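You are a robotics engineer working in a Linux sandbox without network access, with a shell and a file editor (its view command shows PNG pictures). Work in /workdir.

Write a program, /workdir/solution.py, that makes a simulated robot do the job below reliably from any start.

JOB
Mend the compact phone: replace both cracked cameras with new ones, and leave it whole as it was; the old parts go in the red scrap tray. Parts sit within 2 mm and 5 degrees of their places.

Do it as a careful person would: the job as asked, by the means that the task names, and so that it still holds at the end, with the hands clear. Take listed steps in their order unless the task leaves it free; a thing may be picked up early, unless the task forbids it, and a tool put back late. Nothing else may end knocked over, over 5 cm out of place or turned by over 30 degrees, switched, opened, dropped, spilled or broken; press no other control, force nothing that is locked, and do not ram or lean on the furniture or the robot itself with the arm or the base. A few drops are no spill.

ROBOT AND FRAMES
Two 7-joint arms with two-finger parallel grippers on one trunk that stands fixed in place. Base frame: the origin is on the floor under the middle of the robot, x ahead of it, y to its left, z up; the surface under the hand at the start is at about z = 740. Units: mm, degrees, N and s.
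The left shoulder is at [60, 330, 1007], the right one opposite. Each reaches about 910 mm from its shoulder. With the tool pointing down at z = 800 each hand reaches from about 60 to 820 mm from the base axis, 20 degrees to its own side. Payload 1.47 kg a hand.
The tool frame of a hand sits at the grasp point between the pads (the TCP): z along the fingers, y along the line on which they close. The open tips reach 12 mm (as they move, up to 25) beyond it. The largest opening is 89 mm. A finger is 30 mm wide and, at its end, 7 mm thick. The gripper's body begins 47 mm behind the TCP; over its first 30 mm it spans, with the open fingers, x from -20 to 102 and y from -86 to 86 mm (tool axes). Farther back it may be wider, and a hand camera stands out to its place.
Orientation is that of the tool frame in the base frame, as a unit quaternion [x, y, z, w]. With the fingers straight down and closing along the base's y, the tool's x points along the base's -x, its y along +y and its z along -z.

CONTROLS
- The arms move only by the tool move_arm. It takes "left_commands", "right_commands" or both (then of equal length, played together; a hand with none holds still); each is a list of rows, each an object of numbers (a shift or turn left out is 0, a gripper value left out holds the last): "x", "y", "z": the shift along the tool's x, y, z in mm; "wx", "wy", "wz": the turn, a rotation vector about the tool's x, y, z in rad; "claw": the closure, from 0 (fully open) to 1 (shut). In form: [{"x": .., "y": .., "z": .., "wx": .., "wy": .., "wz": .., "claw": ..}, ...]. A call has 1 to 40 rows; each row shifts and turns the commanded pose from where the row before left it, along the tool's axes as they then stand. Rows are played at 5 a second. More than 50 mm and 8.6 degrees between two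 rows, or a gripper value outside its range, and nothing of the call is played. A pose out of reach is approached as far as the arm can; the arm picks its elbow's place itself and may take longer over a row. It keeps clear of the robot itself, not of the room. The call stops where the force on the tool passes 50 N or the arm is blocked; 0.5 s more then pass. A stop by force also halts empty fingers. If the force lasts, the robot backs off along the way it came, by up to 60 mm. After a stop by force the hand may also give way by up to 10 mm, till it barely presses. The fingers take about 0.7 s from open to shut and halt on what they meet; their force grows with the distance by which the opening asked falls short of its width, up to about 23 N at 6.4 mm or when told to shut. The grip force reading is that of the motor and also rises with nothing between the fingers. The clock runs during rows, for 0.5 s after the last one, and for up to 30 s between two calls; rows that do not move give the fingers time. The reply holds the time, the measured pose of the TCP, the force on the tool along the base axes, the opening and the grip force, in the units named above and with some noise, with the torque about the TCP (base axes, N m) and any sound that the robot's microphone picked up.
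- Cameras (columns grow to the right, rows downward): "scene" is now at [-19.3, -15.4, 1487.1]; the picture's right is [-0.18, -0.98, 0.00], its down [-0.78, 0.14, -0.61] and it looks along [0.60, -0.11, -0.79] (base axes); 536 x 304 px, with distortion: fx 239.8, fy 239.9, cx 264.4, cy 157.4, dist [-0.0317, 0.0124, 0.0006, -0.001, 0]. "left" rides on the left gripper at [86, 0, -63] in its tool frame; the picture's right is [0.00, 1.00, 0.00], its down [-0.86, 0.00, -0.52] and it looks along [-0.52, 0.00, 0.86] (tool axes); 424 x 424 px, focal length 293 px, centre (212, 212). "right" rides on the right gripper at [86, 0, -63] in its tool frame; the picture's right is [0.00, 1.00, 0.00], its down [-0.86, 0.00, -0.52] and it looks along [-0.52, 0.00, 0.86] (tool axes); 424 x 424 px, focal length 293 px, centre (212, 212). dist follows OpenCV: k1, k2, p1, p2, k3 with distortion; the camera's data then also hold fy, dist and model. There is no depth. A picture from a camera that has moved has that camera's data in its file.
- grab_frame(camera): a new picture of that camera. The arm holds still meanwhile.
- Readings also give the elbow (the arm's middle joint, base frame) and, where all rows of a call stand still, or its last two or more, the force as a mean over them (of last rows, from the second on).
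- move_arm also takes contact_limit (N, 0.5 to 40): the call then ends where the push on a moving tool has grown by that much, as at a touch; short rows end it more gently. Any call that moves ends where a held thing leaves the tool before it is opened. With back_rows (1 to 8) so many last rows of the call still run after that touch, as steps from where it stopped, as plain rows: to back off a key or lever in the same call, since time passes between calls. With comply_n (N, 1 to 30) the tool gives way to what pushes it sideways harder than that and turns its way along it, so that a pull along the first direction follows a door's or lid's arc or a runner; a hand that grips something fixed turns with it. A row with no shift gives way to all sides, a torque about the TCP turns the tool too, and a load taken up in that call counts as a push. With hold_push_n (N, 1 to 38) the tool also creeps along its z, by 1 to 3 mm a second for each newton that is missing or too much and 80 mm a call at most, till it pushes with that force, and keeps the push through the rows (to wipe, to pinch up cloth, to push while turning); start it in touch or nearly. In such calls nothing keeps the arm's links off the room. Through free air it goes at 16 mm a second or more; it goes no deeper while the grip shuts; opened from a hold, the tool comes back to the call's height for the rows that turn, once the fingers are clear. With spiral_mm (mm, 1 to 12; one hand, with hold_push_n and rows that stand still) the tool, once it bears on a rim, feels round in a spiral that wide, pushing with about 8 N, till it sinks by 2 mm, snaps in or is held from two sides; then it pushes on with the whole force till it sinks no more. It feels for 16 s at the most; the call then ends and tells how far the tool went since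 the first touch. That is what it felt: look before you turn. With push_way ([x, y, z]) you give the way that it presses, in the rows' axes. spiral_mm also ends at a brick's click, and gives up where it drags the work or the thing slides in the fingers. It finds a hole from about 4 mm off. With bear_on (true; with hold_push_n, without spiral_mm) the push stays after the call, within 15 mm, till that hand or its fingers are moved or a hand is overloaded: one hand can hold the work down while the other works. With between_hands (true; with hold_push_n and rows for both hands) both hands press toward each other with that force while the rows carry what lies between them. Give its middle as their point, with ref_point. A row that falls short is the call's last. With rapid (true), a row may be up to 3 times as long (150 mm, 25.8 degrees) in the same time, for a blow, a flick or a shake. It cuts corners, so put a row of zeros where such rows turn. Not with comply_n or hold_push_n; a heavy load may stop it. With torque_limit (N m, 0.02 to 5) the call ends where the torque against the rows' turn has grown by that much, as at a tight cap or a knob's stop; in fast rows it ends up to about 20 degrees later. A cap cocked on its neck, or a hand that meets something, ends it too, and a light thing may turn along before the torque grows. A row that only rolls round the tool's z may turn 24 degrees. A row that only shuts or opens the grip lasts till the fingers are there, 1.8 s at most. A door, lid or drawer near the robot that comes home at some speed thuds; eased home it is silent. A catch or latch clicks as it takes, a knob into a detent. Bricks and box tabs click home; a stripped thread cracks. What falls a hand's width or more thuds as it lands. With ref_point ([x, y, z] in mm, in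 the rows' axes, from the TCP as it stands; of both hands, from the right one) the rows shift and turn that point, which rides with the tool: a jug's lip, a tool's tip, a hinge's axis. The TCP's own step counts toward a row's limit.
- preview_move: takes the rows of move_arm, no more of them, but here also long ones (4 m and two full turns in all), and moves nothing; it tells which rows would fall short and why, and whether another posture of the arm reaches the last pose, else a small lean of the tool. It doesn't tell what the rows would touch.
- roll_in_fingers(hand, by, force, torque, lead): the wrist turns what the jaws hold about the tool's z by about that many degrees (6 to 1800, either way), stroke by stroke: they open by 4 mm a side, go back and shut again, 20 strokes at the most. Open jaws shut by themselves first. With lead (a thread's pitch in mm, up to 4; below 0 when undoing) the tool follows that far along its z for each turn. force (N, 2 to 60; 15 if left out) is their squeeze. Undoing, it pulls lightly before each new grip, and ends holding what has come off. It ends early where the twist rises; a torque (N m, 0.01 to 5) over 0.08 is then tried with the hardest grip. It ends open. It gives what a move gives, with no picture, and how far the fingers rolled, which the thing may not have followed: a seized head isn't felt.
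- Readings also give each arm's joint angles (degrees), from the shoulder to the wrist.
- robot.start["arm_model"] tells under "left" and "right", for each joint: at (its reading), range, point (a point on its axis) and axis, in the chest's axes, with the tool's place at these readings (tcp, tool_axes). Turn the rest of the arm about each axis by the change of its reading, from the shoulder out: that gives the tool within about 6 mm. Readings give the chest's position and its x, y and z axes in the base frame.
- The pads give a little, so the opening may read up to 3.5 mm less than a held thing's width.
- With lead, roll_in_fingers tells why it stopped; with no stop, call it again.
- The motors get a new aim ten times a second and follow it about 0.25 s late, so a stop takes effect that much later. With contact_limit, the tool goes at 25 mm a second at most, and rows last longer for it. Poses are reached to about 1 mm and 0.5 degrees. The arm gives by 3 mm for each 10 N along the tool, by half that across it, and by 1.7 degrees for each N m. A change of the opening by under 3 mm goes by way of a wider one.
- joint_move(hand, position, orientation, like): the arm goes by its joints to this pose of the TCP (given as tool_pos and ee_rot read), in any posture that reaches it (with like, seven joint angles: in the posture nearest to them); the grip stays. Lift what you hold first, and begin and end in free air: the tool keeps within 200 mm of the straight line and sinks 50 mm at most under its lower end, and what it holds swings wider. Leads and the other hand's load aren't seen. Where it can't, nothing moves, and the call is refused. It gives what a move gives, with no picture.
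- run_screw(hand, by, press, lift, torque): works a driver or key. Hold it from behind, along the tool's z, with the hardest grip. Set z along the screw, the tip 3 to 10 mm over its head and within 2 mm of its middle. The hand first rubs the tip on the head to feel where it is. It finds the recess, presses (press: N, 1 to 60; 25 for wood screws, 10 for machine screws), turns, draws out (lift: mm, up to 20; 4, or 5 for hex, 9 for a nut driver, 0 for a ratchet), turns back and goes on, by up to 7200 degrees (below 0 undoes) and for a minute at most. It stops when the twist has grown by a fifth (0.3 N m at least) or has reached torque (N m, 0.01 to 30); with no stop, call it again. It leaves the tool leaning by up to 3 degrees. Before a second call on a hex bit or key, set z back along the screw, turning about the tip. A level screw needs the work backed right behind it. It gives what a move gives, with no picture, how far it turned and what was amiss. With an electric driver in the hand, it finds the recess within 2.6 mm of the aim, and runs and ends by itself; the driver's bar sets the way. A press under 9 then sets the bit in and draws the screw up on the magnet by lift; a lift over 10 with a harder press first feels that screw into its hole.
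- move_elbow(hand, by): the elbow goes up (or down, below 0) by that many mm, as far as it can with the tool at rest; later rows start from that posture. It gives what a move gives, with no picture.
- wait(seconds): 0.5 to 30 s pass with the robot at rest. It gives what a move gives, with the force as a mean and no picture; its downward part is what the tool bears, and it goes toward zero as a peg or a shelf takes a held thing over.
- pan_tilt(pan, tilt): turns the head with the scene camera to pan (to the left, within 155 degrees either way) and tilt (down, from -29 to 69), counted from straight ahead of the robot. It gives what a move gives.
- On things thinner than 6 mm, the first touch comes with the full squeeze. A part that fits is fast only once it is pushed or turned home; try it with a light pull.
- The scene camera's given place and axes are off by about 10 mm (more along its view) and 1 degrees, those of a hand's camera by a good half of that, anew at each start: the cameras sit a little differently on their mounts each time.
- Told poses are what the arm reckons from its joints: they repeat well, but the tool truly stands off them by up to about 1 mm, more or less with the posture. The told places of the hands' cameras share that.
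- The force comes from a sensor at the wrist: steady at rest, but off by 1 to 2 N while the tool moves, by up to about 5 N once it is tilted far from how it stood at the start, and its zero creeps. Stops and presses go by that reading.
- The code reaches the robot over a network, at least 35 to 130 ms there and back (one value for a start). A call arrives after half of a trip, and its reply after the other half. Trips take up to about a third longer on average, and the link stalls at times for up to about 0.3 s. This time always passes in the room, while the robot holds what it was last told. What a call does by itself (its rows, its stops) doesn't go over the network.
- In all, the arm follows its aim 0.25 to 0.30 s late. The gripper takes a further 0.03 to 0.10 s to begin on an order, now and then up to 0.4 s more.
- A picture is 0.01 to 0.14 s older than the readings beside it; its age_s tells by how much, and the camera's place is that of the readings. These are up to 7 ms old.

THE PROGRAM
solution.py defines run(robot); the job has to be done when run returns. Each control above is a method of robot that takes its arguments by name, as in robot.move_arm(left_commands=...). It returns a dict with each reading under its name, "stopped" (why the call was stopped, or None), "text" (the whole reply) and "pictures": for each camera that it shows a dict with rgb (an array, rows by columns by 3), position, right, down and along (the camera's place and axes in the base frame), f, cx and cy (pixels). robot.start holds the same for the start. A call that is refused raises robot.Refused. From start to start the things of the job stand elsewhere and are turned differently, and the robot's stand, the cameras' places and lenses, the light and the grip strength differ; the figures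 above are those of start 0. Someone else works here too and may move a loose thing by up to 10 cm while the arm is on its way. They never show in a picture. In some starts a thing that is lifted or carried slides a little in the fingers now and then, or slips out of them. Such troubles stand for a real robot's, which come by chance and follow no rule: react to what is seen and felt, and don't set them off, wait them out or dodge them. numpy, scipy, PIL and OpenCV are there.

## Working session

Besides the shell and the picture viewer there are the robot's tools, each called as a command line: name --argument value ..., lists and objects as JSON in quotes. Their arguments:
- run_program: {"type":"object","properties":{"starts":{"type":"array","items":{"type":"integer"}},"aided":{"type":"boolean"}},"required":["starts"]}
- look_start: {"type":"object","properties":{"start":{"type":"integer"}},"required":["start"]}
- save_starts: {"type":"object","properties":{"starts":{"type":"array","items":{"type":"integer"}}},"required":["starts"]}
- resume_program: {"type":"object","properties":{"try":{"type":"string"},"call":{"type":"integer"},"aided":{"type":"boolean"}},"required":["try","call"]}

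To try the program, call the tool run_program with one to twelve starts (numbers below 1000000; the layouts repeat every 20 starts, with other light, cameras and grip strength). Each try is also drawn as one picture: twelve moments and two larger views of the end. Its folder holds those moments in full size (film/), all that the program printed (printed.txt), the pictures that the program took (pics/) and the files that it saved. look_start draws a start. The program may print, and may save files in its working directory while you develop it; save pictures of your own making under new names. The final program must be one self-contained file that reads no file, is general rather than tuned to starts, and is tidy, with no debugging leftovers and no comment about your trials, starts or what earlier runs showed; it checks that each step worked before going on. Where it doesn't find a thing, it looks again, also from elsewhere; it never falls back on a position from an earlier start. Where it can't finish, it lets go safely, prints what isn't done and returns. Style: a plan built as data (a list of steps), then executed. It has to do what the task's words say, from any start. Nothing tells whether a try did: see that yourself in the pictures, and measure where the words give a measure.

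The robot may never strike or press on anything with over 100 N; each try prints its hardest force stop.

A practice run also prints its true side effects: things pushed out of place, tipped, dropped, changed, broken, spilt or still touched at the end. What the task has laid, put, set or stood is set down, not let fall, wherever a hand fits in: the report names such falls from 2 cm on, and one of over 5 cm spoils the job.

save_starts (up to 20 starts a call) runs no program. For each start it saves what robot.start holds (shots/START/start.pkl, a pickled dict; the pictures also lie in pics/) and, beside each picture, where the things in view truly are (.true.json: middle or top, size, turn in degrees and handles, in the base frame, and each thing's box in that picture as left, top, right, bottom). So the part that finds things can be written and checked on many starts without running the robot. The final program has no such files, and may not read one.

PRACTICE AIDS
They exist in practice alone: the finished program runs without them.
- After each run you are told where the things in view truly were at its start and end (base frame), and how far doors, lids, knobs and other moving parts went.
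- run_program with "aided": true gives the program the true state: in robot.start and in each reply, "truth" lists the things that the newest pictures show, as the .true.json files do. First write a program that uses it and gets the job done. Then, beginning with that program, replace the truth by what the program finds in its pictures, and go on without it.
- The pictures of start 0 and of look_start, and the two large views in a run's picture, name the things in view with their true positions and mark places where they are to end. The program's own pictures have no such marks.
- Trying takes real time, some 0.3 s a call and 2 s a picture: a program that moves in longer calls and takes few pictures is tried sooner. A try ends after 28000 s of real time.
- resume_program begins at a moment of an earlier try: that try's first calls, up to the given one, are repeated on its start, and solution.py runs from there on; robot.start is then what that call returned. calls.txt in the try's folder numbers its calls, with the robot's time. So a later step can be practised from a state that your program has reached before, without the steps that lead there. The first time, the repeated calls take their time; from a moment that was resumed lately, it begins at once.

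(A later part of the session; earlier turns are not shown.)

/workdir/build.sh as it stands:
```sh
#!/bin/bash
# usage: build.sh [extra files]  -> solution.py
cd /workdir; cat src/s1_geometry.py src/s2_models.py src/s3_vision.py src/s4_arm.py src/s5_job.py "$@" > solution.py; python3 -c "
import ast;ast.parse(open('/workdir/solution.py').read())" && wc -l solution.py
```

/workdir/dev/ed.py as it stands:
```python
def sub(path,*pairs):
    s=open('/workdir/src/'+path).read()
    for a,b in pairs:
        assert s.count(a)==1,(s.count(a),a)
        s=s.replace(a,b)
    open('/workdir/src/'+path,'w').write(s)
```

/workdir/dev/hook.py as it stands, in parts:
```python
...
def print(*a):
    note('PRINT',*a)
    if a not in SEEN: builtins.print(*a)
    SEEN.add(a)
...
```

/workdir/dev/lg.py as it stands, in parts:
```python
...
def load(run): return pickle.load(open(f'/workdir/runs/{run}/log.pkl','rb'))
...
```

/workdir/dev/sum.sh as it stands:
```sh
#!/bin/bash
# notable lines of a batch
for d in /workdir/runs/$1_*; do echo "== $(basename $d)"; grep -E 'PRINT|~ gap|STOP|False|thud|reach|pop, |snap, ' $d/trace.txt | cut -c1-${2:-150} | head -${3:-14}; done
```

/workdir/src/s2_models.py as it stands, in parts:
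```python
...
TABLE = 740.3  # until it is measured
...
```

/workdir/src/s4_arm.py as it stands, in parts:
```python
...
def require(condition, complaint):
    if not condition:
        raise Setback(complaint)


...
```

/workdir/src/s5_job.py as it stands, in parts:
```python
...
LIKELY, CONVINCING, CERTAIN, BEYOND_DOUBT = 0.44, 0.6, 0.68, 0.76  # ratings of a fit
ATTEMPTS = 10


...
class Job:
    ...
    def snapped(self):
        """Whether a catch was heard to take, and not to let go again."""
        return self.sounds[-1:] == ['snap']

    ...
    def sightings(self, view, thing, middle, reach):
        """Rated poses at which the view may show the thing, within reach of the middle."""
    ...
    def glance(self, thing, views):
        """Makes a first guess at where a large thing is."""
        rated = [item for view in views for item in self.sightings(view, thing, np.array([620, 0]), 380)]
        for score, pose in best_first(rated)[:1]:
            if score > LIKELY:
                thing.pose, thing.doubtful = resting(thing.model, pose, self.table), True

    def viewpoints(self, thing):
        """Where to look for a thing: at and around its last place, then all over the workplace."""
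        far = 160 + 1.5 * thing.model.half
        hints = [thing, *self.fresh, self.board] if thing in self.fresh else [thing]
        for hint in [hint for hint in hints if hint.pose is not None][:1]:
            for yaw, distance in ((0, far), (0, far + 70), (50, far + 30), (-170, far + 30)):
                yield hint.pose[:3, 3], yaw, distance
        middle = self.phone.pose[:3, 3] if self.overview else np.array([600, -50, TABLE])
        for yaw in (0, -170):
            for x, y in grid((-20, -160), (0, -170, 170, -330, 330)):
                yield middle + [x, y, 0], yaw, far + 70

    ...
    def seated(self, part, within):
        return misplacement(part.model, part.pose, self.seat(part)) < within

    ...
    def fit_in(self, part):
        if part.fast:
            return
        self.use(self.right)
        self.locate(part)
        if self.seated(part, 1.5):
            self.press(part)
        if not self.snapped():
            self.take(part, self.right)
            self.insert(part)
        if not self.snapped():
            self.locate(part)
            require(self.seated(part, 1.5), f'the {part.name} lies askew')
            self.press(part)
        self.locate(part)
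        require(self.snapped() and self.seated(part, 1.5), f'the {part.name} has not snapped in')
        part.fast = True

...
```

```bash
cd /workdir; dev/sum.sh 041 170 12; grep -nE -B14 -A22 'has not snapped' runs/041_start219/trace.txt | cut -c1-170; sed -n '/scrap cracked/,$p' runs/041_start223/trace.txt | head -50 | cut -c1-170
```

```text
== 041_start212
  258   ~ gap 46.4 -> 46.0 at [ 579.9 -141.7  805.7]
  317 PRINT The phone is mended.
== 041_start213
  310 PRINT The phone is mended.
== 041_start214
  329 PRINT The phone is mended.
== 041_start215
  323 PRINT The phone is mended.
== 041_start216
  212   ~ gap 13.3 -> 12.7 at [ 666.5 -103.6  805.2]
  317 PRINT The phone is mended.
== 041_start217
  313  recheck -> cracked camera v58 False 0.05 T(701.1 161.5 743.5 y-50.6 t0.0)
  329 PRINT The phone is mended.
== 041_start218
  316 PRINT The phone is mended.
== 041_start219
  181   ~ gap 13.2 -> 12.8 at [ 642.7 -151.7  805.9]
  272 PRINT fit the antenna cover: the antenna cover has not snapped in
  371 PRINT The phone is mended.
== 041_start221
  332 PRINT The phone is mended.
== 041_start223
  136  ~ STOP stopped in row 12 (left hand): the held thing left the tool; the commanded pose is now the measured one
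  136  ~ gap 8.8 -> 0.0 at [692.4 238.5 808.6]
  136 PRINT scrap the first cracked camera: the cracked camera slipped out of the fingers
  410 PRINT The phone is mended.
== 041_start227
  316 PRINT The phone is mended.
== 041_start230
  379 PRINT The phone is mended.
127-  241   recheck -> antenna cover v47 True 0.91 T(497.9 -223.0 739.9 y-0.5 t0.0)
128-  246   feel_down -> 0.46 xy [-0.   0.2] F [-0.1, 0.2, -0.4] gap 60.7
129-  248   set_gap -> 46.0 F [-0.2, 0.0, -0.3]
130-  250  insert antenna cover
131-  255      * antenna cover (630.0, -141.0, 777.0) -90.0 0
132-  255   measure_held -> [0.86, 0.82] 0.86 held [0.02, -0.38, 0.07] rot [ 0.4 -0.   0.4] phone T(630.1 -99.5 740.5 y-0.1 t0.1)
133-  258   feel_down -> 0.27 xy [-0.  -0.1] F [-0.1, 0.0, 0.3] gap 46.0
134-  260   set_gap -> 54.3 F [-0.1, 0.0, -0.4]
135-  262     * antenna cover (630.0, -141.0, 771.0) -92.0 0
136-  262  recheck -> antenna cover v49 True 0.91 T(630.4 -140.4 768.2 y-2.0 t0.0) seat [0.5 0.1 0.6] y-1.8 mis 1.40
137-  262  press antenna cover
138-  268   ~ heard: snap F [-0.4, 0.2, 0.4] z 797.0
139-  272     * antenna cover (630.0, -141.0, 770.0) -92.0 0
140-  272  recheck -> antenna cover v50 True 0.90 T(629.9 -139.8 768.0 y-1.9 t0.0) seat [-0.1  0.7  0.4] y-1.8 mis 1.52
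141:  272 PRINT fit the antenna cover: the antenna cover has not snapped in
142-  272 fit_in antenna cover
143-  276  sightings -> antenna cover v51 [[0.91 T(629.9 -140.5 767.2 y-1.8 t0.0)] [0.91 T(629.9 -140.5 767.2 y-1.8 t0.0)]]
144-  276  inspect -> antenna cover at [ 629.9 -139.8  768. ]: [0.88 T(629.9 -139.7 768.4 y-1.8 t1.2)]
145-  276  confirm -> antenna cover True -1.00 T(629.9 -139.7 768.4 y-1.8 t1.2) seat [-0.1  0.8  0.8] y-1.6 mis 1.54
146-  276  grasp antenna cover
147-  283   recheck -> antenna cover v54 True 0.80 T(630.0 -139.6 768.1 y-2.1 t1.2) seat [0.  0.8 0.5] y-1.9 mis 1.70
148-  287   feel_down -> -0.03 xy [-0.1 -0.2] F [-0.1, 0.1, -0.2] gap 54.3
149-  288   set_gap -> 46.0 F [-0.1, 0.1, -0.3]
150-  290   ~ heard: pop F [0.0, 0.2, -0.4] z 798.0
151-  291  insert antenna cover
152-  294      * antenna cover (630.0, -142.0, 776.0) -90.0 2
153-  294   measure_held -> [0.87, 0.86] 0.87 held [-0.0, -0.88, -0.85] rot [ 0.1 -0.2  0.5] phone T(630.2 -99.6 740.5 y-0.2 t0.1)
154-  298   ~ heard: snap F [1.3, 0.5, -2.4] z 792.6
155-  298   feel_down -> -0.20 xy [0.2 0. ] F [1.3, 0.5, -2.4] gap 46.0
156-  299   set_gap -> 54.3 F [0.0, 0.1, -0.2]
157-  301  recheck -> antenna cover v56 True 0.91 T(630.1 -139.8 767.9 y-0.1 t0.0) seat [-0.   0.8  0.3] y0.0 mis 0.76
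158-  301 fit_in back cover
159-  305  sightings -> back cover v57 [[0.47 T(527.9 -114.8 742.2 y0.1 t0.0)] [0.47 T(528.2 -116.7 740.0 y179.9 t0.1)]]
160-  305  inspect -> back cover at [ 528.2 -116.9  739.8]: [0.85 T(528.3 -117.0 740.0 y-0.1 t0.1)]
161-  305  confirm -> back cover True -1.00 T(528.3 -117.0 740.0 y-0.1 t0.1)
162-  305  grasp back cover
163-  305   push_free -> 
  101 scrap cracked camera
  106  sightings -> scrap tray v20 [[0.81 T(732.1 284.8 738.6 y180.0 t0.1)] [0.81 T(732.1 284.8 738.6 y-0.0 t0.1)]]
  106  inspect -> scrap tray at [740.2 287.9 739.9]: [0.84 T(730.7 284.8 739.1 y0.1 t0.1)]
  106  confirm -> scrap tray True -1.00 T(730.7 284.8 739.1 y0.1 t0.1)
  110  recheck -> cracked camera v22 True 0.67 T(667.3 -2.9 765.4 y-0.1 t0.1) seat [ 0.1  0.3 -0. ] y-0.0 mis 0.30
  120  unfold -> [3.2, -2.3, 0.5, 117.4, 0.1, 64.6, 93.5]
  120  grasp cracked camera
  126   recheck -> cracked camera v24 True 0.76 T(666.6 -1.7 765.4 y-0.3 t0.1) seat [-0.6  1.5 -0.1] y-0.3 mis 1.64
  130   feel_down -> 0.24 xy [0.3 0.2] F [0.3, -0.5, -0.5] gap 14.7
  131   set_gap -> 8.8 F [-0.1, -0.5, -0.4]
  133   ~ heard: pop F [0.1, -0.1, -0.7] z 801.1
  136  ~ STOP stopped in row 12 (left hand): the held thing left the tool; the commanded pose is now the measured one
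  136  ~ gap 8.8 -> 0.0 at [692.4 238.5 808.6]
  136 PRINT scrap the first cracked camera: the cracked camera slipped out of the fingers
  136 scrap cracked camera
  138     * cracked camera (679.0, 199.0, 744.0) 167.0 0
  141  sightings -> scrap tray v25 [[0.81 T(729.1 285.2 737.9 y-0.3 t0.1)] [0.81 T(729.1 285.2 737.9 y179.7 t0.1)]]
  141  inspect -> scrap tray at [730.7 284.8 739.1]: [0.84 T(729.2 285.4 738.0 y-0.2 t0.1)]
  141  confirm -> scrap tray True -1.00 T(729.2 285.4 738.0 y-0.2 t0.1)
  141  search cracked camera
  148   sightings -> cracked camera v28 [[0.48 T(704.7 115.0 748.3 y-4.7 t118.0)] [0.46 T(704.7 116.3 750.7 y-7.8 t118.0)]]
  148   sightings -> cracked camera v29 [[0.49 T(691.4 100.9 774.2 y53.3 t90.0)] [0.44 T(707.5 105.7 749.7 y-146.6 t90.0)]]
  148   inspect -> cracked camera at [687.4 119.4 771.9]: [0.41 T(695.5 96.7 767.3 y46.4 t90.0)]
  159   sightings -> cracked camera v30 [[0.76 T(673.8 199.8 738.9 y-102.7 t0.0)] [0.76 T(673.8 199.6 738.5 y-103.1 t0.0)]]
  159   sightings -> cracked camera v31 [[0.86 T(673.3 200.1 739.4 y-102.7 t0.0)] [0.85 T(673.3 200.2 739.5 y-102.8 t0.0)]]
  159   inspect -> cracked camera at [678.8 204.2 745.9]: [0.80 T(673.4 200.2 739.5 y-103.0 t0.0)]
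  159   confirm -> cracked camera True -1.00 T(673.4 200.2 739.5 y-103.0 t0.0)
  159  grasp cracked camera
  166   recheck -> cracked camera v32 True 0.77 T(673.3 199.7 739.5 y-103.4 t0.0)
  171   feel_down -> 10.51 xy [ 0.1 -0.4] F [-0.1, -0.5, -0.1] gap 27.5
  175   feel_down -> -0.39 xy [0.2 0.5] F [-0.1, -0.4, -0.6] gap 15.5
  176   set_gap -> 12.8 F [-0.2, -0.4, -0.5]
  183     * cracked camera (700.0, 315.0, 785.0) -90.0 0
  183     * red scrap tray (730.0, 283.0, 750.0) -90.0 0
  183  recheck -> scrap tray v33 True 0.74 T(728.6 283.5 738.1 y-0.1 t0.1)
  188  feel_down -> -2.63 xy [0.2 0.1] F [0.2, -0.2, -0.1] gap 12.8
  190  set_gap -> 22.1 F [0.2, -0.5, -0.5]
  192     * cracked camera (700.0, 314.0, 748.0) -90.0 0
  192  recheck -> cracked camera v34 True 0.76 T(699.5 309.9 743.5 y-0.3 t0.0)
  192 scrap cracked camera
  194  recheck -> scrap tray v35 True 0.85 T(728.5 283.8 738.0 y-0.1 t0.1)
  199  sightings -> cracked camera v36 [[0.79 T(692.7 -2.1 764.7 y0.4 t0.0)] [0.79 T(692.7 -2.2 764.5 y0.1 t0.0)]]
  199  inspect -> cracked camera at [693.2  -3.2 765.4]: [0.77 T(692.5 -1.3 765.5 y-0.2 t0.0)]
  199  confirm -> cracked camera True -1.00 T(692.5 -1.3 765.5 y-0.2 t0.0) seat [-0.7  1.9  0.1] y-0.2 mis 2.05
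  199  grasp cracked camera
  206   recheck -> cracked camera v39 True 0.77 T(692.6 -1.7 765.5 y0.4 t0.0) seat [-0.6  1.5  0.1] y0.4 mis 1.72
  210   feel_down -> 0.12 xy [0.  0.4] F [0.0, -0.1, -0.5] gap 14.7
  211   set_gap -> 8.8 F [1.4, -0.5, -0.6]
  213   ~ heard: pop F [-0.1, -0.3, -0.8] z 800.4
  217     * cracked camera (699.0, 277.0, 784.0) -90.0 1
```

View /workdir/runs/041_start223/film.png

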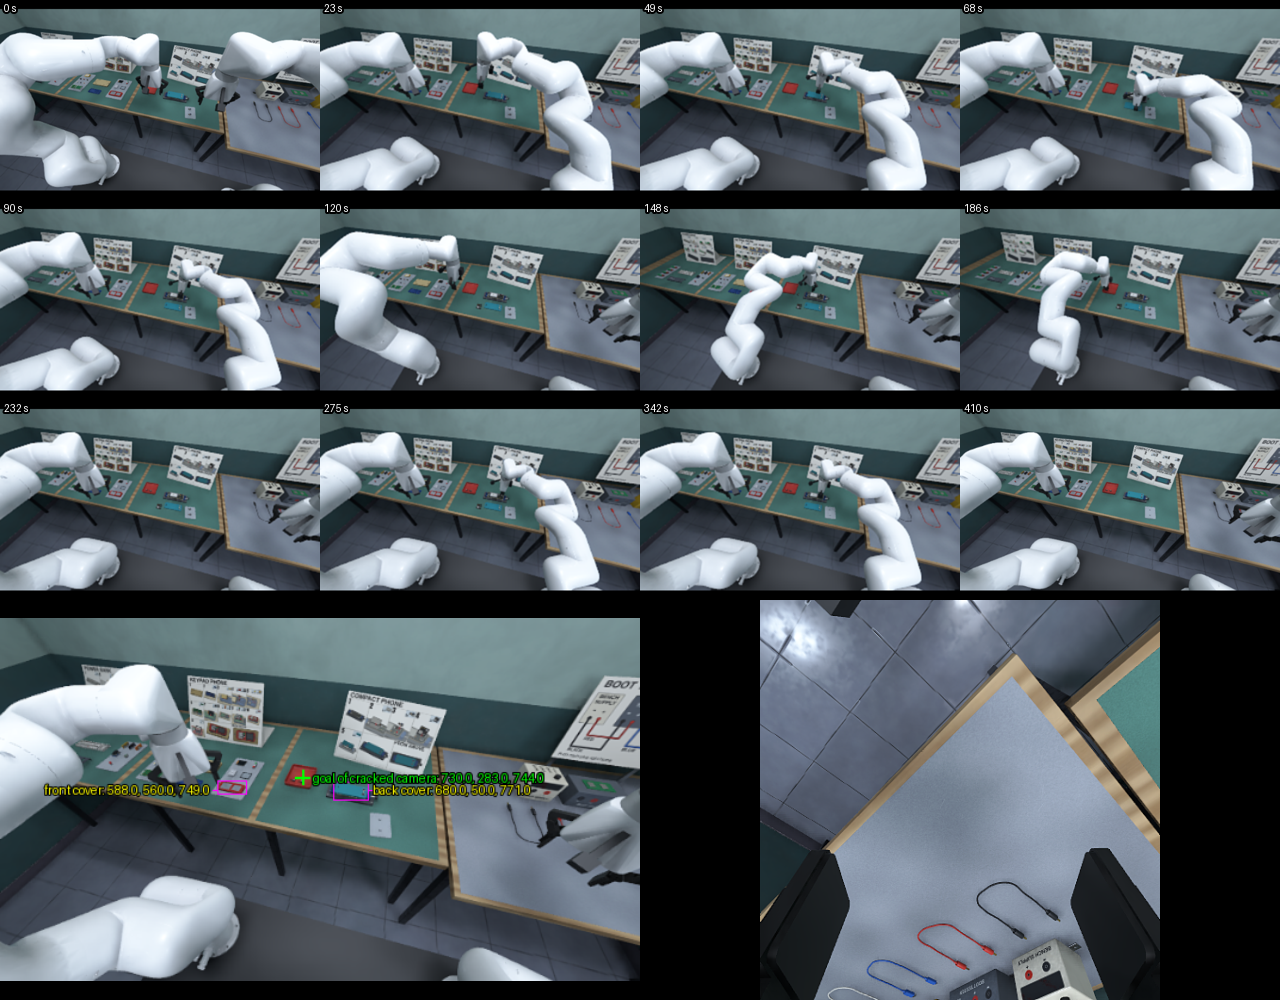

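```bash
cd /workdir; ls pics dev | head -80; ls runs | head -30; ls runs/001*/ runs/001*/pics | head -40
```

```text
dev:
a1.py
a2.py
arm1.py
c1.py
c2.py
c3.py
c4.py
c5.py
c6.py
c7.py
c8.py
e1.py
e2.py
e3.py
e4.py
e5.py
e6.py
e7.py
e8.py
e9.py
ed.py
h.py
hook.py
lg.py
lib0.py
m1.py
m2.py
m3.py
m4.py
m5.py
m6.py
mont.py
p1.py
p2.py
p3.py
p4.py
p5.py
p6.py
p7.py
p8.py
p9.py
sum.sh
t1.py
t2.py
t3.py
t4.py
t5.py
t6.py
tv.py
v0.py
vv.py
x1.py
x2.py
x3.py
x4.py
x5.py

pics:
all_left.png
all_right.png
all_scene.png
m0.png
m1.png
m2.png
m3.png
002_start1
003_start4
004_start4
005_start4
006_start4
007_start4
008_start4
009_start4
010_start4
011_start4
012_start0
012_start1
012_start2
012_start3
013_start4
014_start12
014_start14
014_start15
015_start0
015_start12
015_start3
016_start1
016_start15
016_start17
016_start2
016_start25
016_start3
017_start23
017_start27
017_start30ls: cannot access 'runs/001*/': No such file or directory
ls: cannot access 'runs/001*/pics': No such file or directory
```

```bash
cd /workdir; ls runs/002_start1 runs/002_start1/pics runs/003_start4 runs/003_start4/pics | head -70; cat runs/002_start1/printed.txt | head -20; grep -il leaflet dev/*.py; grep -n -i leaflet dev/*.py | head
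```

```text
runs/002_start1:
pics

runs/002_start1/pics:
000_left.json
000_left.png
000_right.json
000_right.png
000_scene.json
000_scene.png

runs/003_start4:
calls.txt
film
film.png
pics
printed.txt
solution.py

runs/003_start4/pics:
000_left.json
000_left.png
000_right.json
000_right.png
000_scene.json
000_scene.png
003_right.json
003_right.png
006_right.json
006_right.png
008_right.json
008_right.png
010_right.json
010_right.png
012_right.json
012_right.png
015_right.json
015_right.png
017_right.json
017_right.png
019_right.json
019_right.png
022_right.json
022_right.png
025_right.json
025_right.png
028_right.json
028_right.png
030_right.json
030_right.png
032_right.json
032_right.png
035_right.json
035_right.png
038_right.json
038_right.png
041_right.json
041_right.png
043_right.json
043_right.png
046_right.json
046_right.png
049_right.json
049_right.png
dev/e1.py
dev/e1.py:7:    # leaflet, start 4cat: runs/002_start1/printed.txt: No such file or directory
```

```bash
cd /workdir; cat dev/e1.py | head -40; python3 - <<'E'
from PIL import Image
import glob
fs=sorted(glob.glob('runs/003_start4/pics/0*_right.png'))[1:5]
W=Image.new('RGB',(1400,1400))
for i,f in enumerate(fs): W.paste(Image.open(f).resize((700,700),Image.LANCZOS),(i%2*700,i//2*700))
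W.save('/tmp/s.png')
E
```

```text
def run(robot):
    h=H(robot,'right'); l=H(robot,'left')
    print(robot.start.get('truth'))
    l.go([400,330,1050],DOWN)
    h.last=l.last
    print(l.last['text']); print(l.last.keys(), l.last['pictures'].keys())
    # leaflet, start 4
    c=np.array([860,-135,873.]); 
    R=Rz(12)@Ry(-35)@DOWN
    side=Rz(12)@np.array([0,1.,0]); up=Rz(12)@np.array([0.34,0,0.94])
    h.look(c,R,340)
    for u in (55,-65):
        for v in (140,45,-50,-140):
            h.look(c+side*v+up*u,R,190)
    h.go([560,-100,950],DOWN)
    P=np.array([630,-50,771.])
    h.look(P,Ry(31)@DOWN,200)
    h.look(P+[0,-45,0],DOWN,160)
    h.look(P+[0,45,0],DOWN,160)
    h.look(P+[0,-45,0],Ry(-25)@DOWN,190)
    h.look(P+[0,45,0],Ry(-25)@DOWN,190)
    h.go([600,-200,900],DOWN)
    h.look([617,-295,755],DOWN,170)
    h.look([617,-295,755],Rz(-34)@DOWN,145)
    h.look([617,-295,755],Rz(-34)@Ry(-25)@DOWN,160)
    h.look([617,-295,755],Rz(56)@Ry(-20)@DOWN,160)
    h.go([600,-200,900],Rz(90)@DOWN)
    h.look(P+[0,-45,0],Rz(90)@Ry(-25)@DOWN,180)
```

View /tmp/s.png

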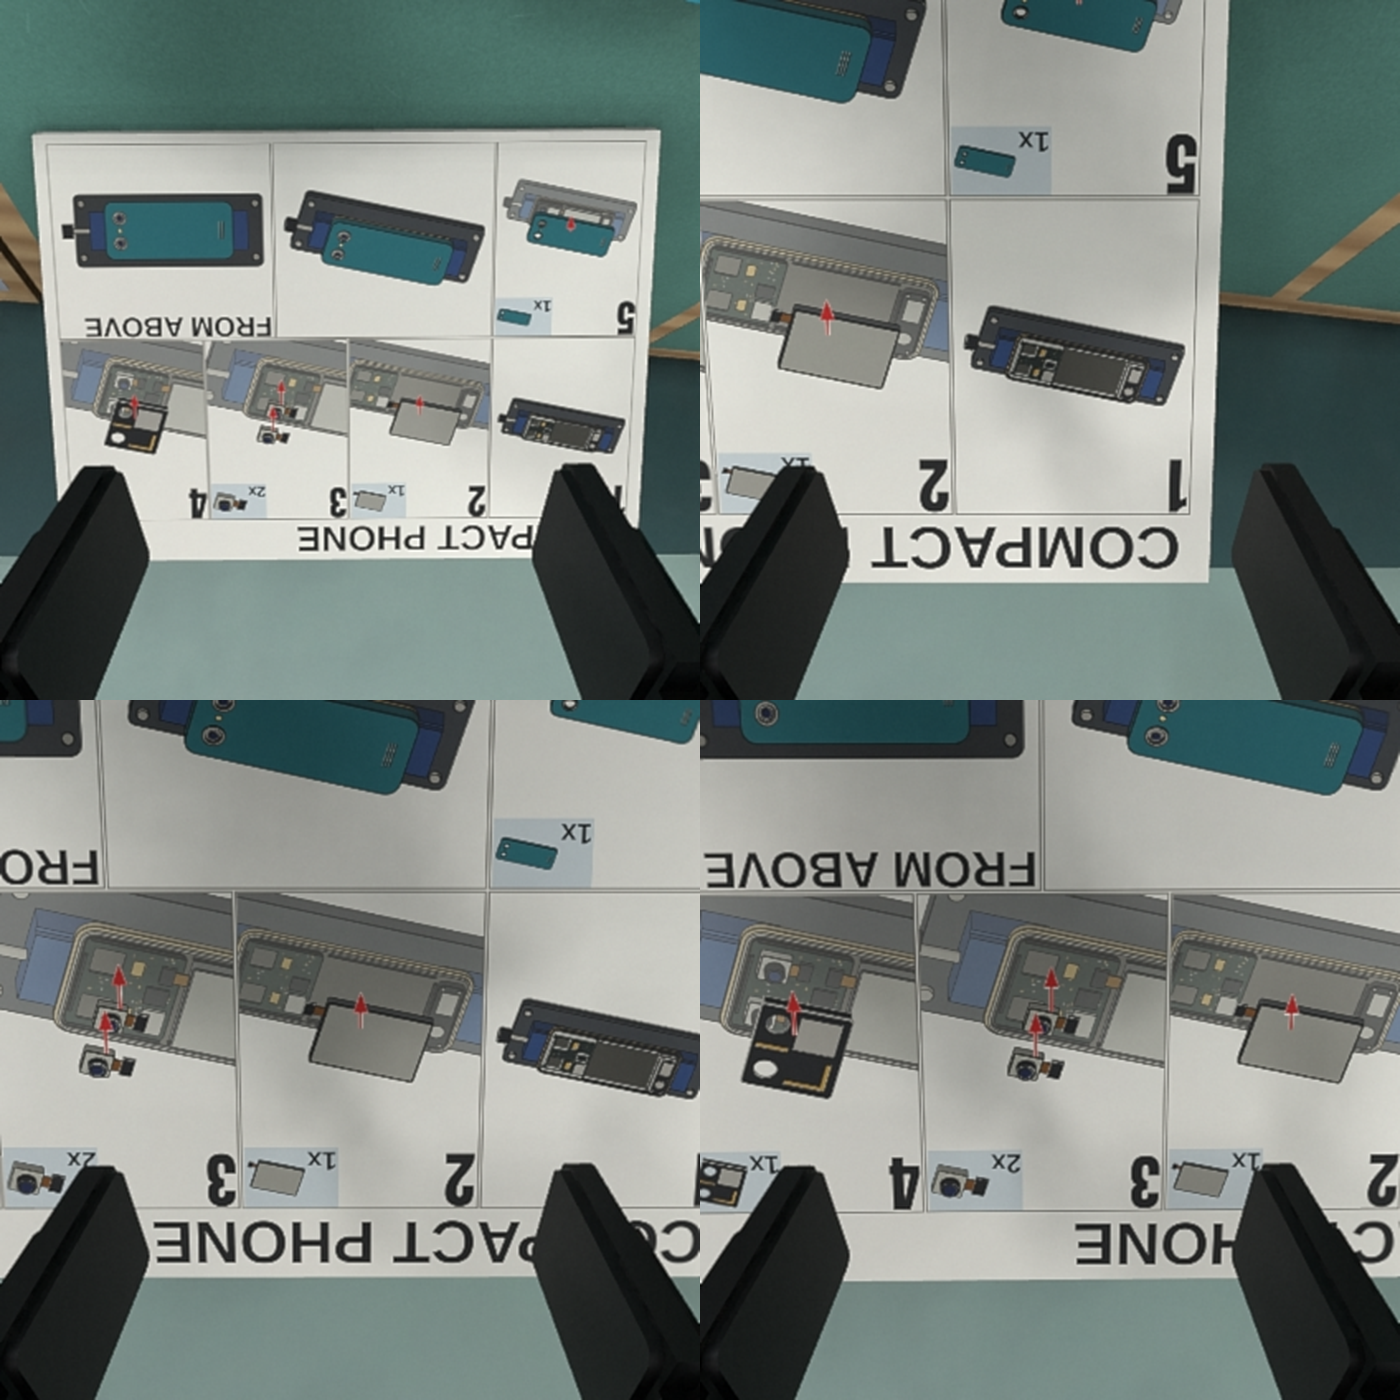

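```bash
cd /workdir/dev; python3 - <<'E'
from ed import sub
sub('s5_job.py',
("""ATTEMPTS = 10
""","""WORKPLACE = np.array([620, 0, TABLE])  # the middle of the table's part that the arms reach
ATTEMPTS = 10
"""),
("self.sightings(view, thing, np.array([620, 0]), 380)","self.sightings(view, thing, WORKPLACE, 380)"),
("if self.overview else np.array([600, -50, TABLE])","if self.overview else WORKPLACE"),
("require(self.snapped() and self.seated(part, 1.5), f'the {part.name} has not snapped in')",
 "require(self.snapped() and self.seated(part, 1.5 if part.model.small else 2),\n                f'the {part.name} has not snapped in')"))
E
cd ..; ./build.sh dev/hook.py
cat > dev/chk.py <<'E'
# last true pose of each part in a batch (hook logs)
import sys,glob,pickle,numpy as np
for d in sorted(glob.glob('/workdir/runs/%s_*'%sys.argv[1])):
    L=pickle.load(open(d+'/log.pkl','rb'))
    P=[o for o in L[0]['truth'] if o['name']=='back cover'] or [o for e in L[:4] for o in e['truth'] if o['name']=='back cover']
    P=np.array(P[0]['centre'])
    last={}
    for e in L:
        for n in {o['name'] for o in e['truth']}:
            os=[o for o in e['truth'] if o['name']==n]
            if 'camera' in n and len(os)<2: continue
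            last[n]=os
    s=d.split('/')[-1]
    for n in ('grey battery','fresh camera','antenna cover','back cover','cracked camera'):
        s+=' | '+n[:4]+' '+' '.join('(%d %d %d y%d t%d)'%(*(np.array(o['centre'])-[P[0],P[1],0]),o['yaw']+90,o['tilt']) if n!='cracked camera' else '(%d %d %d)'%tuple(np.array(o['centre'])-[P[0]+50,P[1]+235,0]) for o in last.get(n,[]))
    print(s)
E
python3 dev/chk.py 041
```

```text
1418 solution.py
041_start212 | grey (0 8 769 y0 t0) | fres (-13 -47 771 y0 t0) (13 -47 771 y0 t0) | ante (0 -41 770 y0 t0) | back (0 0 771 y0 t0) | crac (-30 -19 748) (-28 17 748)
041_start213 | grey (0 8 769 y0 t0) | fres (-13 -47 771 y0 t0) (13 -47 771 y0 t0) | ante (0 -41 770 y0 t0) | back (0 0 771 y0 t0) | crac (-26 -21 748) (-26 15 748)
041_start214 | grey (0 8 769 y0 t0) | fres (-13 -47 771 y0 t0) (13 -47 771 y0 t0) | ante (0 -41 770 y0 t0) | back (0 0 771 y0 t0) | crac (-30 -19 748) (-30 18 748)
041_start215 | grey (0 8 769 y0 t0) | fres (-13 -47 771 y0 t0) (13 -47 771 y0 t0) | ante (0 -41 770 y0 t0) | back (0 0 771 y0 t0) | crac (-30 -18 748) (-26 15 748)
041_start216 | grey (0 8 769 y0 t0) | fres (-13 -47 771 y-1 t0) (13 -47 771 y-1 t0) | ante (0 -41 770 y0 t0) | back (0 0 771 y0 t0) | crac (-27 -21 748) (-25 15 748)
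041_start217 | grey (0 8 769 y0 t0) | fres (13 -47 771 y0 t0) (-13 -47 771 y0 t0) | ante (0 -41 770 y0 t0) | back (0 0 771 y0 t0) | crac (23 27 748) (-26 18 748)
041_start218 | grey (0 8 769 y0 t0) | fres (13 -47 770 y0 t0) (-13 -47 771 y0 t0) | ante (0 -41 770 y0 t0) | back (0 0 771 y0 t0) | crac (-26 -21 748) (-26 15 748)
041_start219 | grey (0 8 769 y0 t0) | fres (13 -47 771 y0 t0) (-13 -47 771 y0 t0) | ante (0 -41 770 y0 t0) | back (0 0 771 y0 t0) | crac (-26 -20 748) (-26 15 748)
041_start221 | grey (0 8 769 y0 t0) | fres (-13 -47 771 y0 t0) (13 -47 771 y0 t0) | ante (0 -41 770 y0 t0) | back (0 0 771 y0 t0) | crac (-25 -21 748) (-26 15 748)
041_start223 | grey (0 8 769 y0 t0) | fres (-13 -47 771 y0 t0) (13 -47 771 y0 t0) | ante (0 -41 770 y0 t0) | back (0 0 771 y0 t0) | crac (-30 29 748) (-31 -8 748)
041_start227 | grey (0 8 769 y0 t0) | fres (13 -47 771 y0 t0) (-13 -47 771 y0 t0) | ante (0 -41 770 y0 t0) | back (0 0 771 y0 t0) | crac (-26 -21 748) (-26 15 748)
041_start230 | grey (0 8 769 y0 t0) | fres (-13 -47 771 y0 t0) (13 -47 771 y0 t0) | ante (0 -41 770 y0 t0) | back (1 0 771 y0 t1) | crac (-28 -17 748) (-30 32 748)
```

run_program --starts '[240,241,242,243,244,245,246,247,248,249,250,251]' --aided true

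```text
start 240: the program ran to its end; ended at 400 s after 291 calls; force stops 0; side effects: none; picture: runs/042_start240/film.png
truly, at the start (base frame, mm): fresh camera middle [528.0, -294.0, 755.0], turned -99.0 degrees; fresh camera middle [577.0, -302.0, 755.0], turned -99.0 degrees; back cover middle [580.0, -50.0, 771.0], turned -90.0 degrees; cracked camera middle [567.0, -97.0, 771.0], turned -90.0 degrees; cracked camera middle [593.0, -97.0, 771.0], turned -90.0 degrees; mend scrap top [630.0, 185.0, 744.0], turned -90.0 degrees; red scrap tray middle [630.0, 185.0, 750.0], turned -90.0 degrees; spares board middle [552.0, -303.0, 745.0], turned -99.0 degrees; screen window middle [570.0, 428.0, 752.0], turned -90.0 degrees; front cover middle [488.0, 460.0, 749.0], turned -90.0 degrees; call keypad middle [645.0, 418.0, 754.0], turned -90.0 degrees; fascia parts board middle [560.0, 460.0, 745.0], turned -90.0 degrees; number keypad middle [570.0, 496.0, 754.0], turned -90.0 degrees
truly, at the end (base frame, mm): back cover middle [580.0, -50.0, 771.0], turned -90.0 degrees; cracked camera middle [604.0, 164.0, 748.0], turned -138.0 degrees; cracked camera middle [604.0, 198.0, 748.0], turned -164.0 degrees; mend scrap top [630.0, 185.0, 744.0], turned -90.0 degrees; front cover middle [488.0, 460.0, 749.0], turned -90.0 degrees; screen window middle [570.0, 428.0, 752.0], turned -90.0 degrees; number keypad middle [570.0, 496.0, 754.0], turned -90.0 degrees; fascia parts board middle [560.0, 460.0, 745.0], turned -90.0 degrees; spares board middle [552.0, -303.0, 745.0], turned -99.0 degrees; back shell middle [475.0, 665.0, 745.0], turned -90.0 degrees; call keypad middle [645.0, 418.0, 754.0], turned -90.0 degrees; small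 screen middle [645.0, 488.0, 753.0], turned -90.0 degrees
fit the back cover: the fingers missed the back cover
The phone is mended.
cpu 30 clock   400  pics 72

start 241: the program ran to its end; ended at 347 s after 261 calls; force stops 0; side effects: none; picture: runs/042_start241/film.png
truly, at the start (base frame, mm): fresh camera middle [618.0, -360.0, 755.0], turned -57.0 degrees; fresh camera middle [660.0, -333.0, 755.0], turned -57.0 degrees; back cover middle [630.0, -100.0, 771.0], turned -90.0 degrees; cracked camera middle [617.0, -147.0, 771.0], turned -90.0 degrees; cracked camera middle [643.0, -147.0, 771.0], turned -90.0 degrees; mend scrap top [680.0, 135.0, 744.0], turned -90.0 degrees; spares board middle [641.0, -350.0, 745.0], turned -57.0 degrees
truly, at the end (base frame, mm): back cover middle [630.0, -100.0, 771.0], turned -90.0 degrees; mend scrap top [680.0, 135.0, 744.0], turned -90.0 degrees; front cover middle [538.0, 410.0, 749.0], turned -90.0 degrees; back shell middle [525.0, 615.0, 745.0], turned -90.0 degrees; number keypad middle [620.0, 446.0, 754.0], turned -90.0 degrees; screen window middle [620.0, 378.0, 752.0], turned -90.0 degrees; fascia parts board middle [610.0, 410.0, 745.0], turned -90.0 degrees; spares board middle [641.0, -350.0, 745.0], turned -57.0 degrees
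The phone is mended.
cpu 21 clock   347  pics 61

start 242: the program ran to its end; ended at 413 s after 307 calls; force stops 0; side effects: none; picture: runs/042_start242/film.png
truly, at the start (base frame, mm): fresh camera middle [522.0, -247.0, 755.0], turned -80.0 degrees; fresh camera middle [572.0, -238.0, 755.0], turned -80.0 degrees; back cover middle [680.0, -50.0, 771.0], turned -90.0 degrees; cracked camera middle [667.0, -97.0, 771.0], turned -90.0 degrees; cracked camera middle [693.0, -97.0, 771.0], turned -90.0 degrees; mend scrap top [730.0, 185.0, 744.0], turned -90.0 degrees; spares board middle [548.0, -247.0, 745.0], turned -80.0 degrees
truly, at the end (base frame, mm): fresh camera middle [693.0, -97.0, 771.0], turned -90.0 degrees; back cover middle [680.0, -50.0, 771.0], turned -90.0 degrees; mend scrap top [730.0, 185.0, 744.0], turned -90.0 degrees; front cover middle [588.0, 460.0, 749.0], turned -90.0 degrees; spares board middle [548.0, -247.0, 745.0], turned -80.0 degrees
fit the antenna cover: the fingers missed the antenna cover
The phone is mended.
cpu 37 clock   413  pics 76

start 243: the program ran to its end; ended at 334 s after 255 calls; force stops 0; side effects: none; picture: runs/042_start243/film.png
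truly, at the start (base frame, mm): fresh camera middle [527.0, -85.0, 755.0], turned -84.0 degrees; fresh camera middle [577.0, -80.0, 755.0], turned -84.0 degrees; back cover middle [680.0, 50.0, 771.0], turned -90.0 degrees; mend scrap top [730.0, 285.0, 744.0], turned -90.0 degrees; spares board middle [553.0, -87.0, 745.0], turned -84.0 degrees
truly, at the end (base frame, mm): antenna cover middle [680.0, 9.0, 770.0], turned -90.0 degrees; back cover middle [680.0, 50.0, 771.0], turned -90.0 degrees; cracked camera middle [700.0, 315.0, 748.0], turned -91.0 degrees; cracked camera middle [700.0, 277.0, 748.0], turned -90.0 degrees; mend scrap top [730.0, 285.0, 744.0], turned -90.0 degrees; front cover middle [588.0, 560.0, 749.0], turned -90.0 degrees
The phone is mended.
cpu 21 clock   334  pics 60

start 244: the program ran to its end; ended at 301 s after 239 calls; force stops 0; side effects: none; picture: runs/042_start244/film.png
truly, at the start (base frame, mm): fresh camera middle [599.0, -277.0, 755.0], turned -124.0 degrees; fresh camera middle [640.0, -305.0, 755.0], turned -124.0 degrees; back cover middle [630.0, -50.0, 771.0], turned -90.0 degrees; mend scrap top [680.0, 185.0, 744.0], turned -90.0 degrees; spares board middle [617.0, -295.0, 745.0], turned -124.0 degrees
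truly, at the end (base frame, mm): fresh camera middle [617.0, -97.0, 771.0], turned -90.0 degrees; fresh camera middle [643.0, -97.0, 771.0], turned -89.0 degrees; back cover middle [630.0, -50.0, 771.0], turned -90.0 degrees; mend scrap top [680.0, 185.0, 744.0], turned -90.0 degrees; front cover middle [538.0, 460.0, 749.0], turned -90.0 degrees; screen window middle [620.0, 428.0, 752.0], turned -90.0 degrees; number keypad middle [620.0, 496.0, 754.0], turned -90.0 degrees; fascia parts board middle [610.0, 460.0, 745.0], turned -90.0 degrees; back shell middle [525.0, 665.0, 745.0], turned -90.0 degrees; spares board middle [617.0, -295.0, 745.0], turned -124.0 degrees
The phone is mended.
cpu 20 clock   301  pics 59

start 245: the program ran to its end; ended at 321 s after 263 calls; force stops 0; side effects: none; picture: runs/042_start245/film.png
truly, at the start (base frame, mm): fresh camera middle [528.0, -224.0, 755.0], turned -100.0 degrees; fresh camera middle [577.0, -233.0, 755.0], turned -100.0 degrees; back cover middle [680.0, -50.0, 771.0], turned -90.0 degrees; mend scrap top [730.0, 185.0, 744.0], turned -90.0 degrees; spares board middle [552.0, -233.0, 745.0], turned -100.0 degrees; red scrap tray middle [730.0, 185.0, 750.0], turned -90.0 degrees
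truly, at the end (base frame, mm): back cover middle [680.0, -50.0, 771.0], turned -90.0 degrees; mend scrap top [730.0, 185.0, 744.0], turned -90.0 degrees; front cover middle [588.0, 460.0, 749.0], turned -90.0 degrees; spares board middle [552.0, -233.0, 745.0], turned -100.0 degrees
The phone is mended.
cpu 21 clock   321  pics 61

start 246: the program ran to its end; ended at 324 s after 259 calls; force stops 0; side effects: none; picture: runs/042_start246/film.png
truly, at the start (base frame, mm): fresh camera middle [519.0, -143.0, 755.0], turned -80.0 degrees; fresh camera middle [568.0, -135.0, 755.0], turned -80.0 degrees; back cover middle [680.0, -50.0, 771.0], turned -90.0 degrees; mend scrap top [730.0, 185.0, 744.0], turned -90.0 degrees; spares board middle [544.0, -144.0, 745.0], turned -80.0 degrees; red scrap tray middle [730.0, 185.0, 750.0], turned -90.0 degrees
truly, at the end (base frame, mm): fresh camera middle [667.0, -97.0, 771.0], turned -90.0 degrees; fresh camera middle [693.0, -97.0, 771.0], turned -90.0 degrees; back cover middle [680.0, -50.0, 771.0], turned -90.0 degrees; mend scrap top [732.0, 183.0, 744.0], turned -89.0 degrees; front cover middle [588.0, 460.0, 749.0], turned -90.0 degrees
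The phone is mended.
cpu 21 clock   324  pics 61

start 247: the program ran to its end; ended at 346 s after 260 calls; force stops 0; side effects: none; picture: runs/042_start247/film.png
truly, at the start (base frame, mm): fresh camera middle [633.0, -324.0, 755.0], turned -111.0 degrees; fresh camera middle [679.0, -342.0, 755.0], turned -111.0 degrees; back cover middle [680.0, -150.0, 771.0], turned -90.0 degrees; mend scrap top [730.0, 85.0, 744.0], turned -90.0 degrees; spares board middle [654.0, -338.0, 745.0], turned -111.0 degrees
truly, at the end (base frame, mm): back cover middle [680.0, -150.0, 771.0], turned -90.0 degrees; mend scrap top [730.0, 85.0, 744.0], turned -90.0 degrees; front cover middle [588.0, 360.0, 749.0], turned -90.0 degrees; back shell middle [575.0, 565.0, 745.0], turned -90.0 degrees
The phone is mended.
cpu 22 clock   346  pics 61

start 248: the program ran to its end; ended at 328 s after 259 calls; force stops 0; side effects: none; picture: runs/042_start248/film.png
truly, at the start (base frame, mm): fresh camera middle [656.0, -227.0, 755.0], turned -119.0 degrees; fresh camera middle [699.0, -251.0, 755.0], turned -119.0 degrees; back cover middle [680.0, -50.0, 771.0], turned -90.0 degrees; mend scrap top [730.0, 185.0, 744.0], turned -90.0 degrees; spares board middle [675.0, -243.0, 745.0], turned -119.0 degrees; red scrap tray middle [730.0, 185.0, 750.0], turned -90.0 degrees
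truly, at the end (base frame, mm): back cover middle [680.0, -50.0, 771.0], turned -90.0 degrees; mend scrap top [727.0, 188.0, 744.0], turned -91.0 degrees; front cover middle [588.0, 460.0, 749.0], turned -90.0 degrees
The phone is mended.
cpu 22 clock   328  pics 61

start 249: the program ran to its end; ended at 335 s after 260 calls; force stops 0; side effects: none; picture: runs/042_start249/film.png
truly, at the start (base frame, mm): fresh camera middle [518.0, -273.0, 755.0], turned -59.0 degrees; fresh camera middle [561.0, -248.0, 755.0], turned -59.0 degrees; back cover middle [680.0, -50.0, 771.0], turned -90.0 degrees; mend scrap top [730.0, 185.0, 744.0], turned -90.0 degrees; spares board middle [541.0, -265.0, 745.0], turned -59.0 degrees; red scrap tray middle [730.0, 185.0, 750.0], turned -90.0 degrees; front cover middle [588.0, 460.0, 749.0], turned -90.0 degrees; screen window middle [670.0, 428.0, 752.0], turned -90.0 degrees
truly, at the end (base frame, mm): back cover middle [680.0, -50.0, 771.0], turned -90.0 degrees; mend scrap top [728.0, 188.0, 744.0], turned -92.0 degrees; front cover middle [588.0, 460.0, 749.0], turned -90.0 degrees; spares board middle [541.0, -265.0, 745.0], turned -59.0 degrees
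The phone is mended.
cpu 21 clock   335  pics 61

start 250: the program ran to its end; ended at 376 s after 283 calls; force stops 0; side effects: none; picture: runs/042_start250/film.png
truly, at the start (base frame, mm): fresh camera middle [574.0, -154.0, 755.0], turned -67.0 degrees; fresh camera middle [620.0, -134.0, 755.0], turned -67.0 degrees; back cover middle [680.0, 0.0, 771.0], turned -90.0 degrees; mend scrap top [730.0, 235.0, 744.0], turned -90.0 degrees; spares board middle [599.0, -148.0, 745.0], turned -67.0 degrees; red scrap tray middle [730.0, 235.0, 750.0], turned -90.0 degrees
truly, at the end (base frame, mm): antenna cover middle [680.0, -41.0, 770.0], turned -90.0 degrees; back cover middle [680.0, 0.0, 771.0], turned -90.0 degrees; cracked camera middle [702.0, 215.0, 748.0], turned -143.0 degrees; cracked camera middle [701.0, 265.0, 748.0], turned -90.0 degrees; mend scrap top [729.0, 237.0, 744.0], turned -91.0 degrees; front cover middle [588.0, 510.0, 749.0], turned -90.0 degrees
The phone is mended.
cpu 23 clock   376  pics 64

start 251: the program ran to its end; ended at 327 s after 262 calls; force stops 0; side effects: none; picture: runs/042_start251/film.png
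truly, at the start (base frame, mm): fresh camera middle [544.0, -304.0, 755.0], turned -74.0 degrees; fresh camera middle [593.0, -290.0, 755.0], turned -74.0 degrees; back cover middle [630.0, -50.0, 771.0], turned -90.0 degrees; cracked camera middle [617.0, -97.0, 771.0], turned -90.0 degrees; cracked camera middle [643.0, -97.0, 771.0], turned -90.0 degrees; mend scrap top [680.0, 185.0, 744.0], turned -90.0 degrees; spares board middle [570.0, -302.0, 745.0], turned -74.0 degrees; red scrap tray middle [680.0, 185.0, 750.0], turned -90.0 degrees; screen window middle [620.0, 428.0, 752.0], turned -90.0 degrees; front cover middle [538.0, 460.0, 749.0], turned -90.0 degrees
truly, at the end (base frame, mm): back cover middle [630.0, -50.0, 771.0], turned -90.0 degrees; cracked camera middle [654.0, 164.0, 748.0], turned -141.0 degrees; cracked camera middle [654.0, 200.0, 748.0], turned -139.0 degrees; mend scrap top [680.0, 185.0, 744.0], turned -90.0 degrees; front cover middle [538.0, 460.0, 749.0], turned -90.0 degrees; spares board middle [570.0, -302.0, 745.0], turned -74.0 degrees; screen window middle [620.0, 428.0, 752.0], turned -90.0 degrees; number keypad middle [620.0, 496.0, 754.0], turned -90.0 degrees; fascia parts board middle [610.0, 460.0, 745.0], turned -90.0 degrees; back shell middle [525.0, 665.0, 745.0], turned -90.0 degrees
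The phone is mended.
cpu 21 clock   327  pics 61
```

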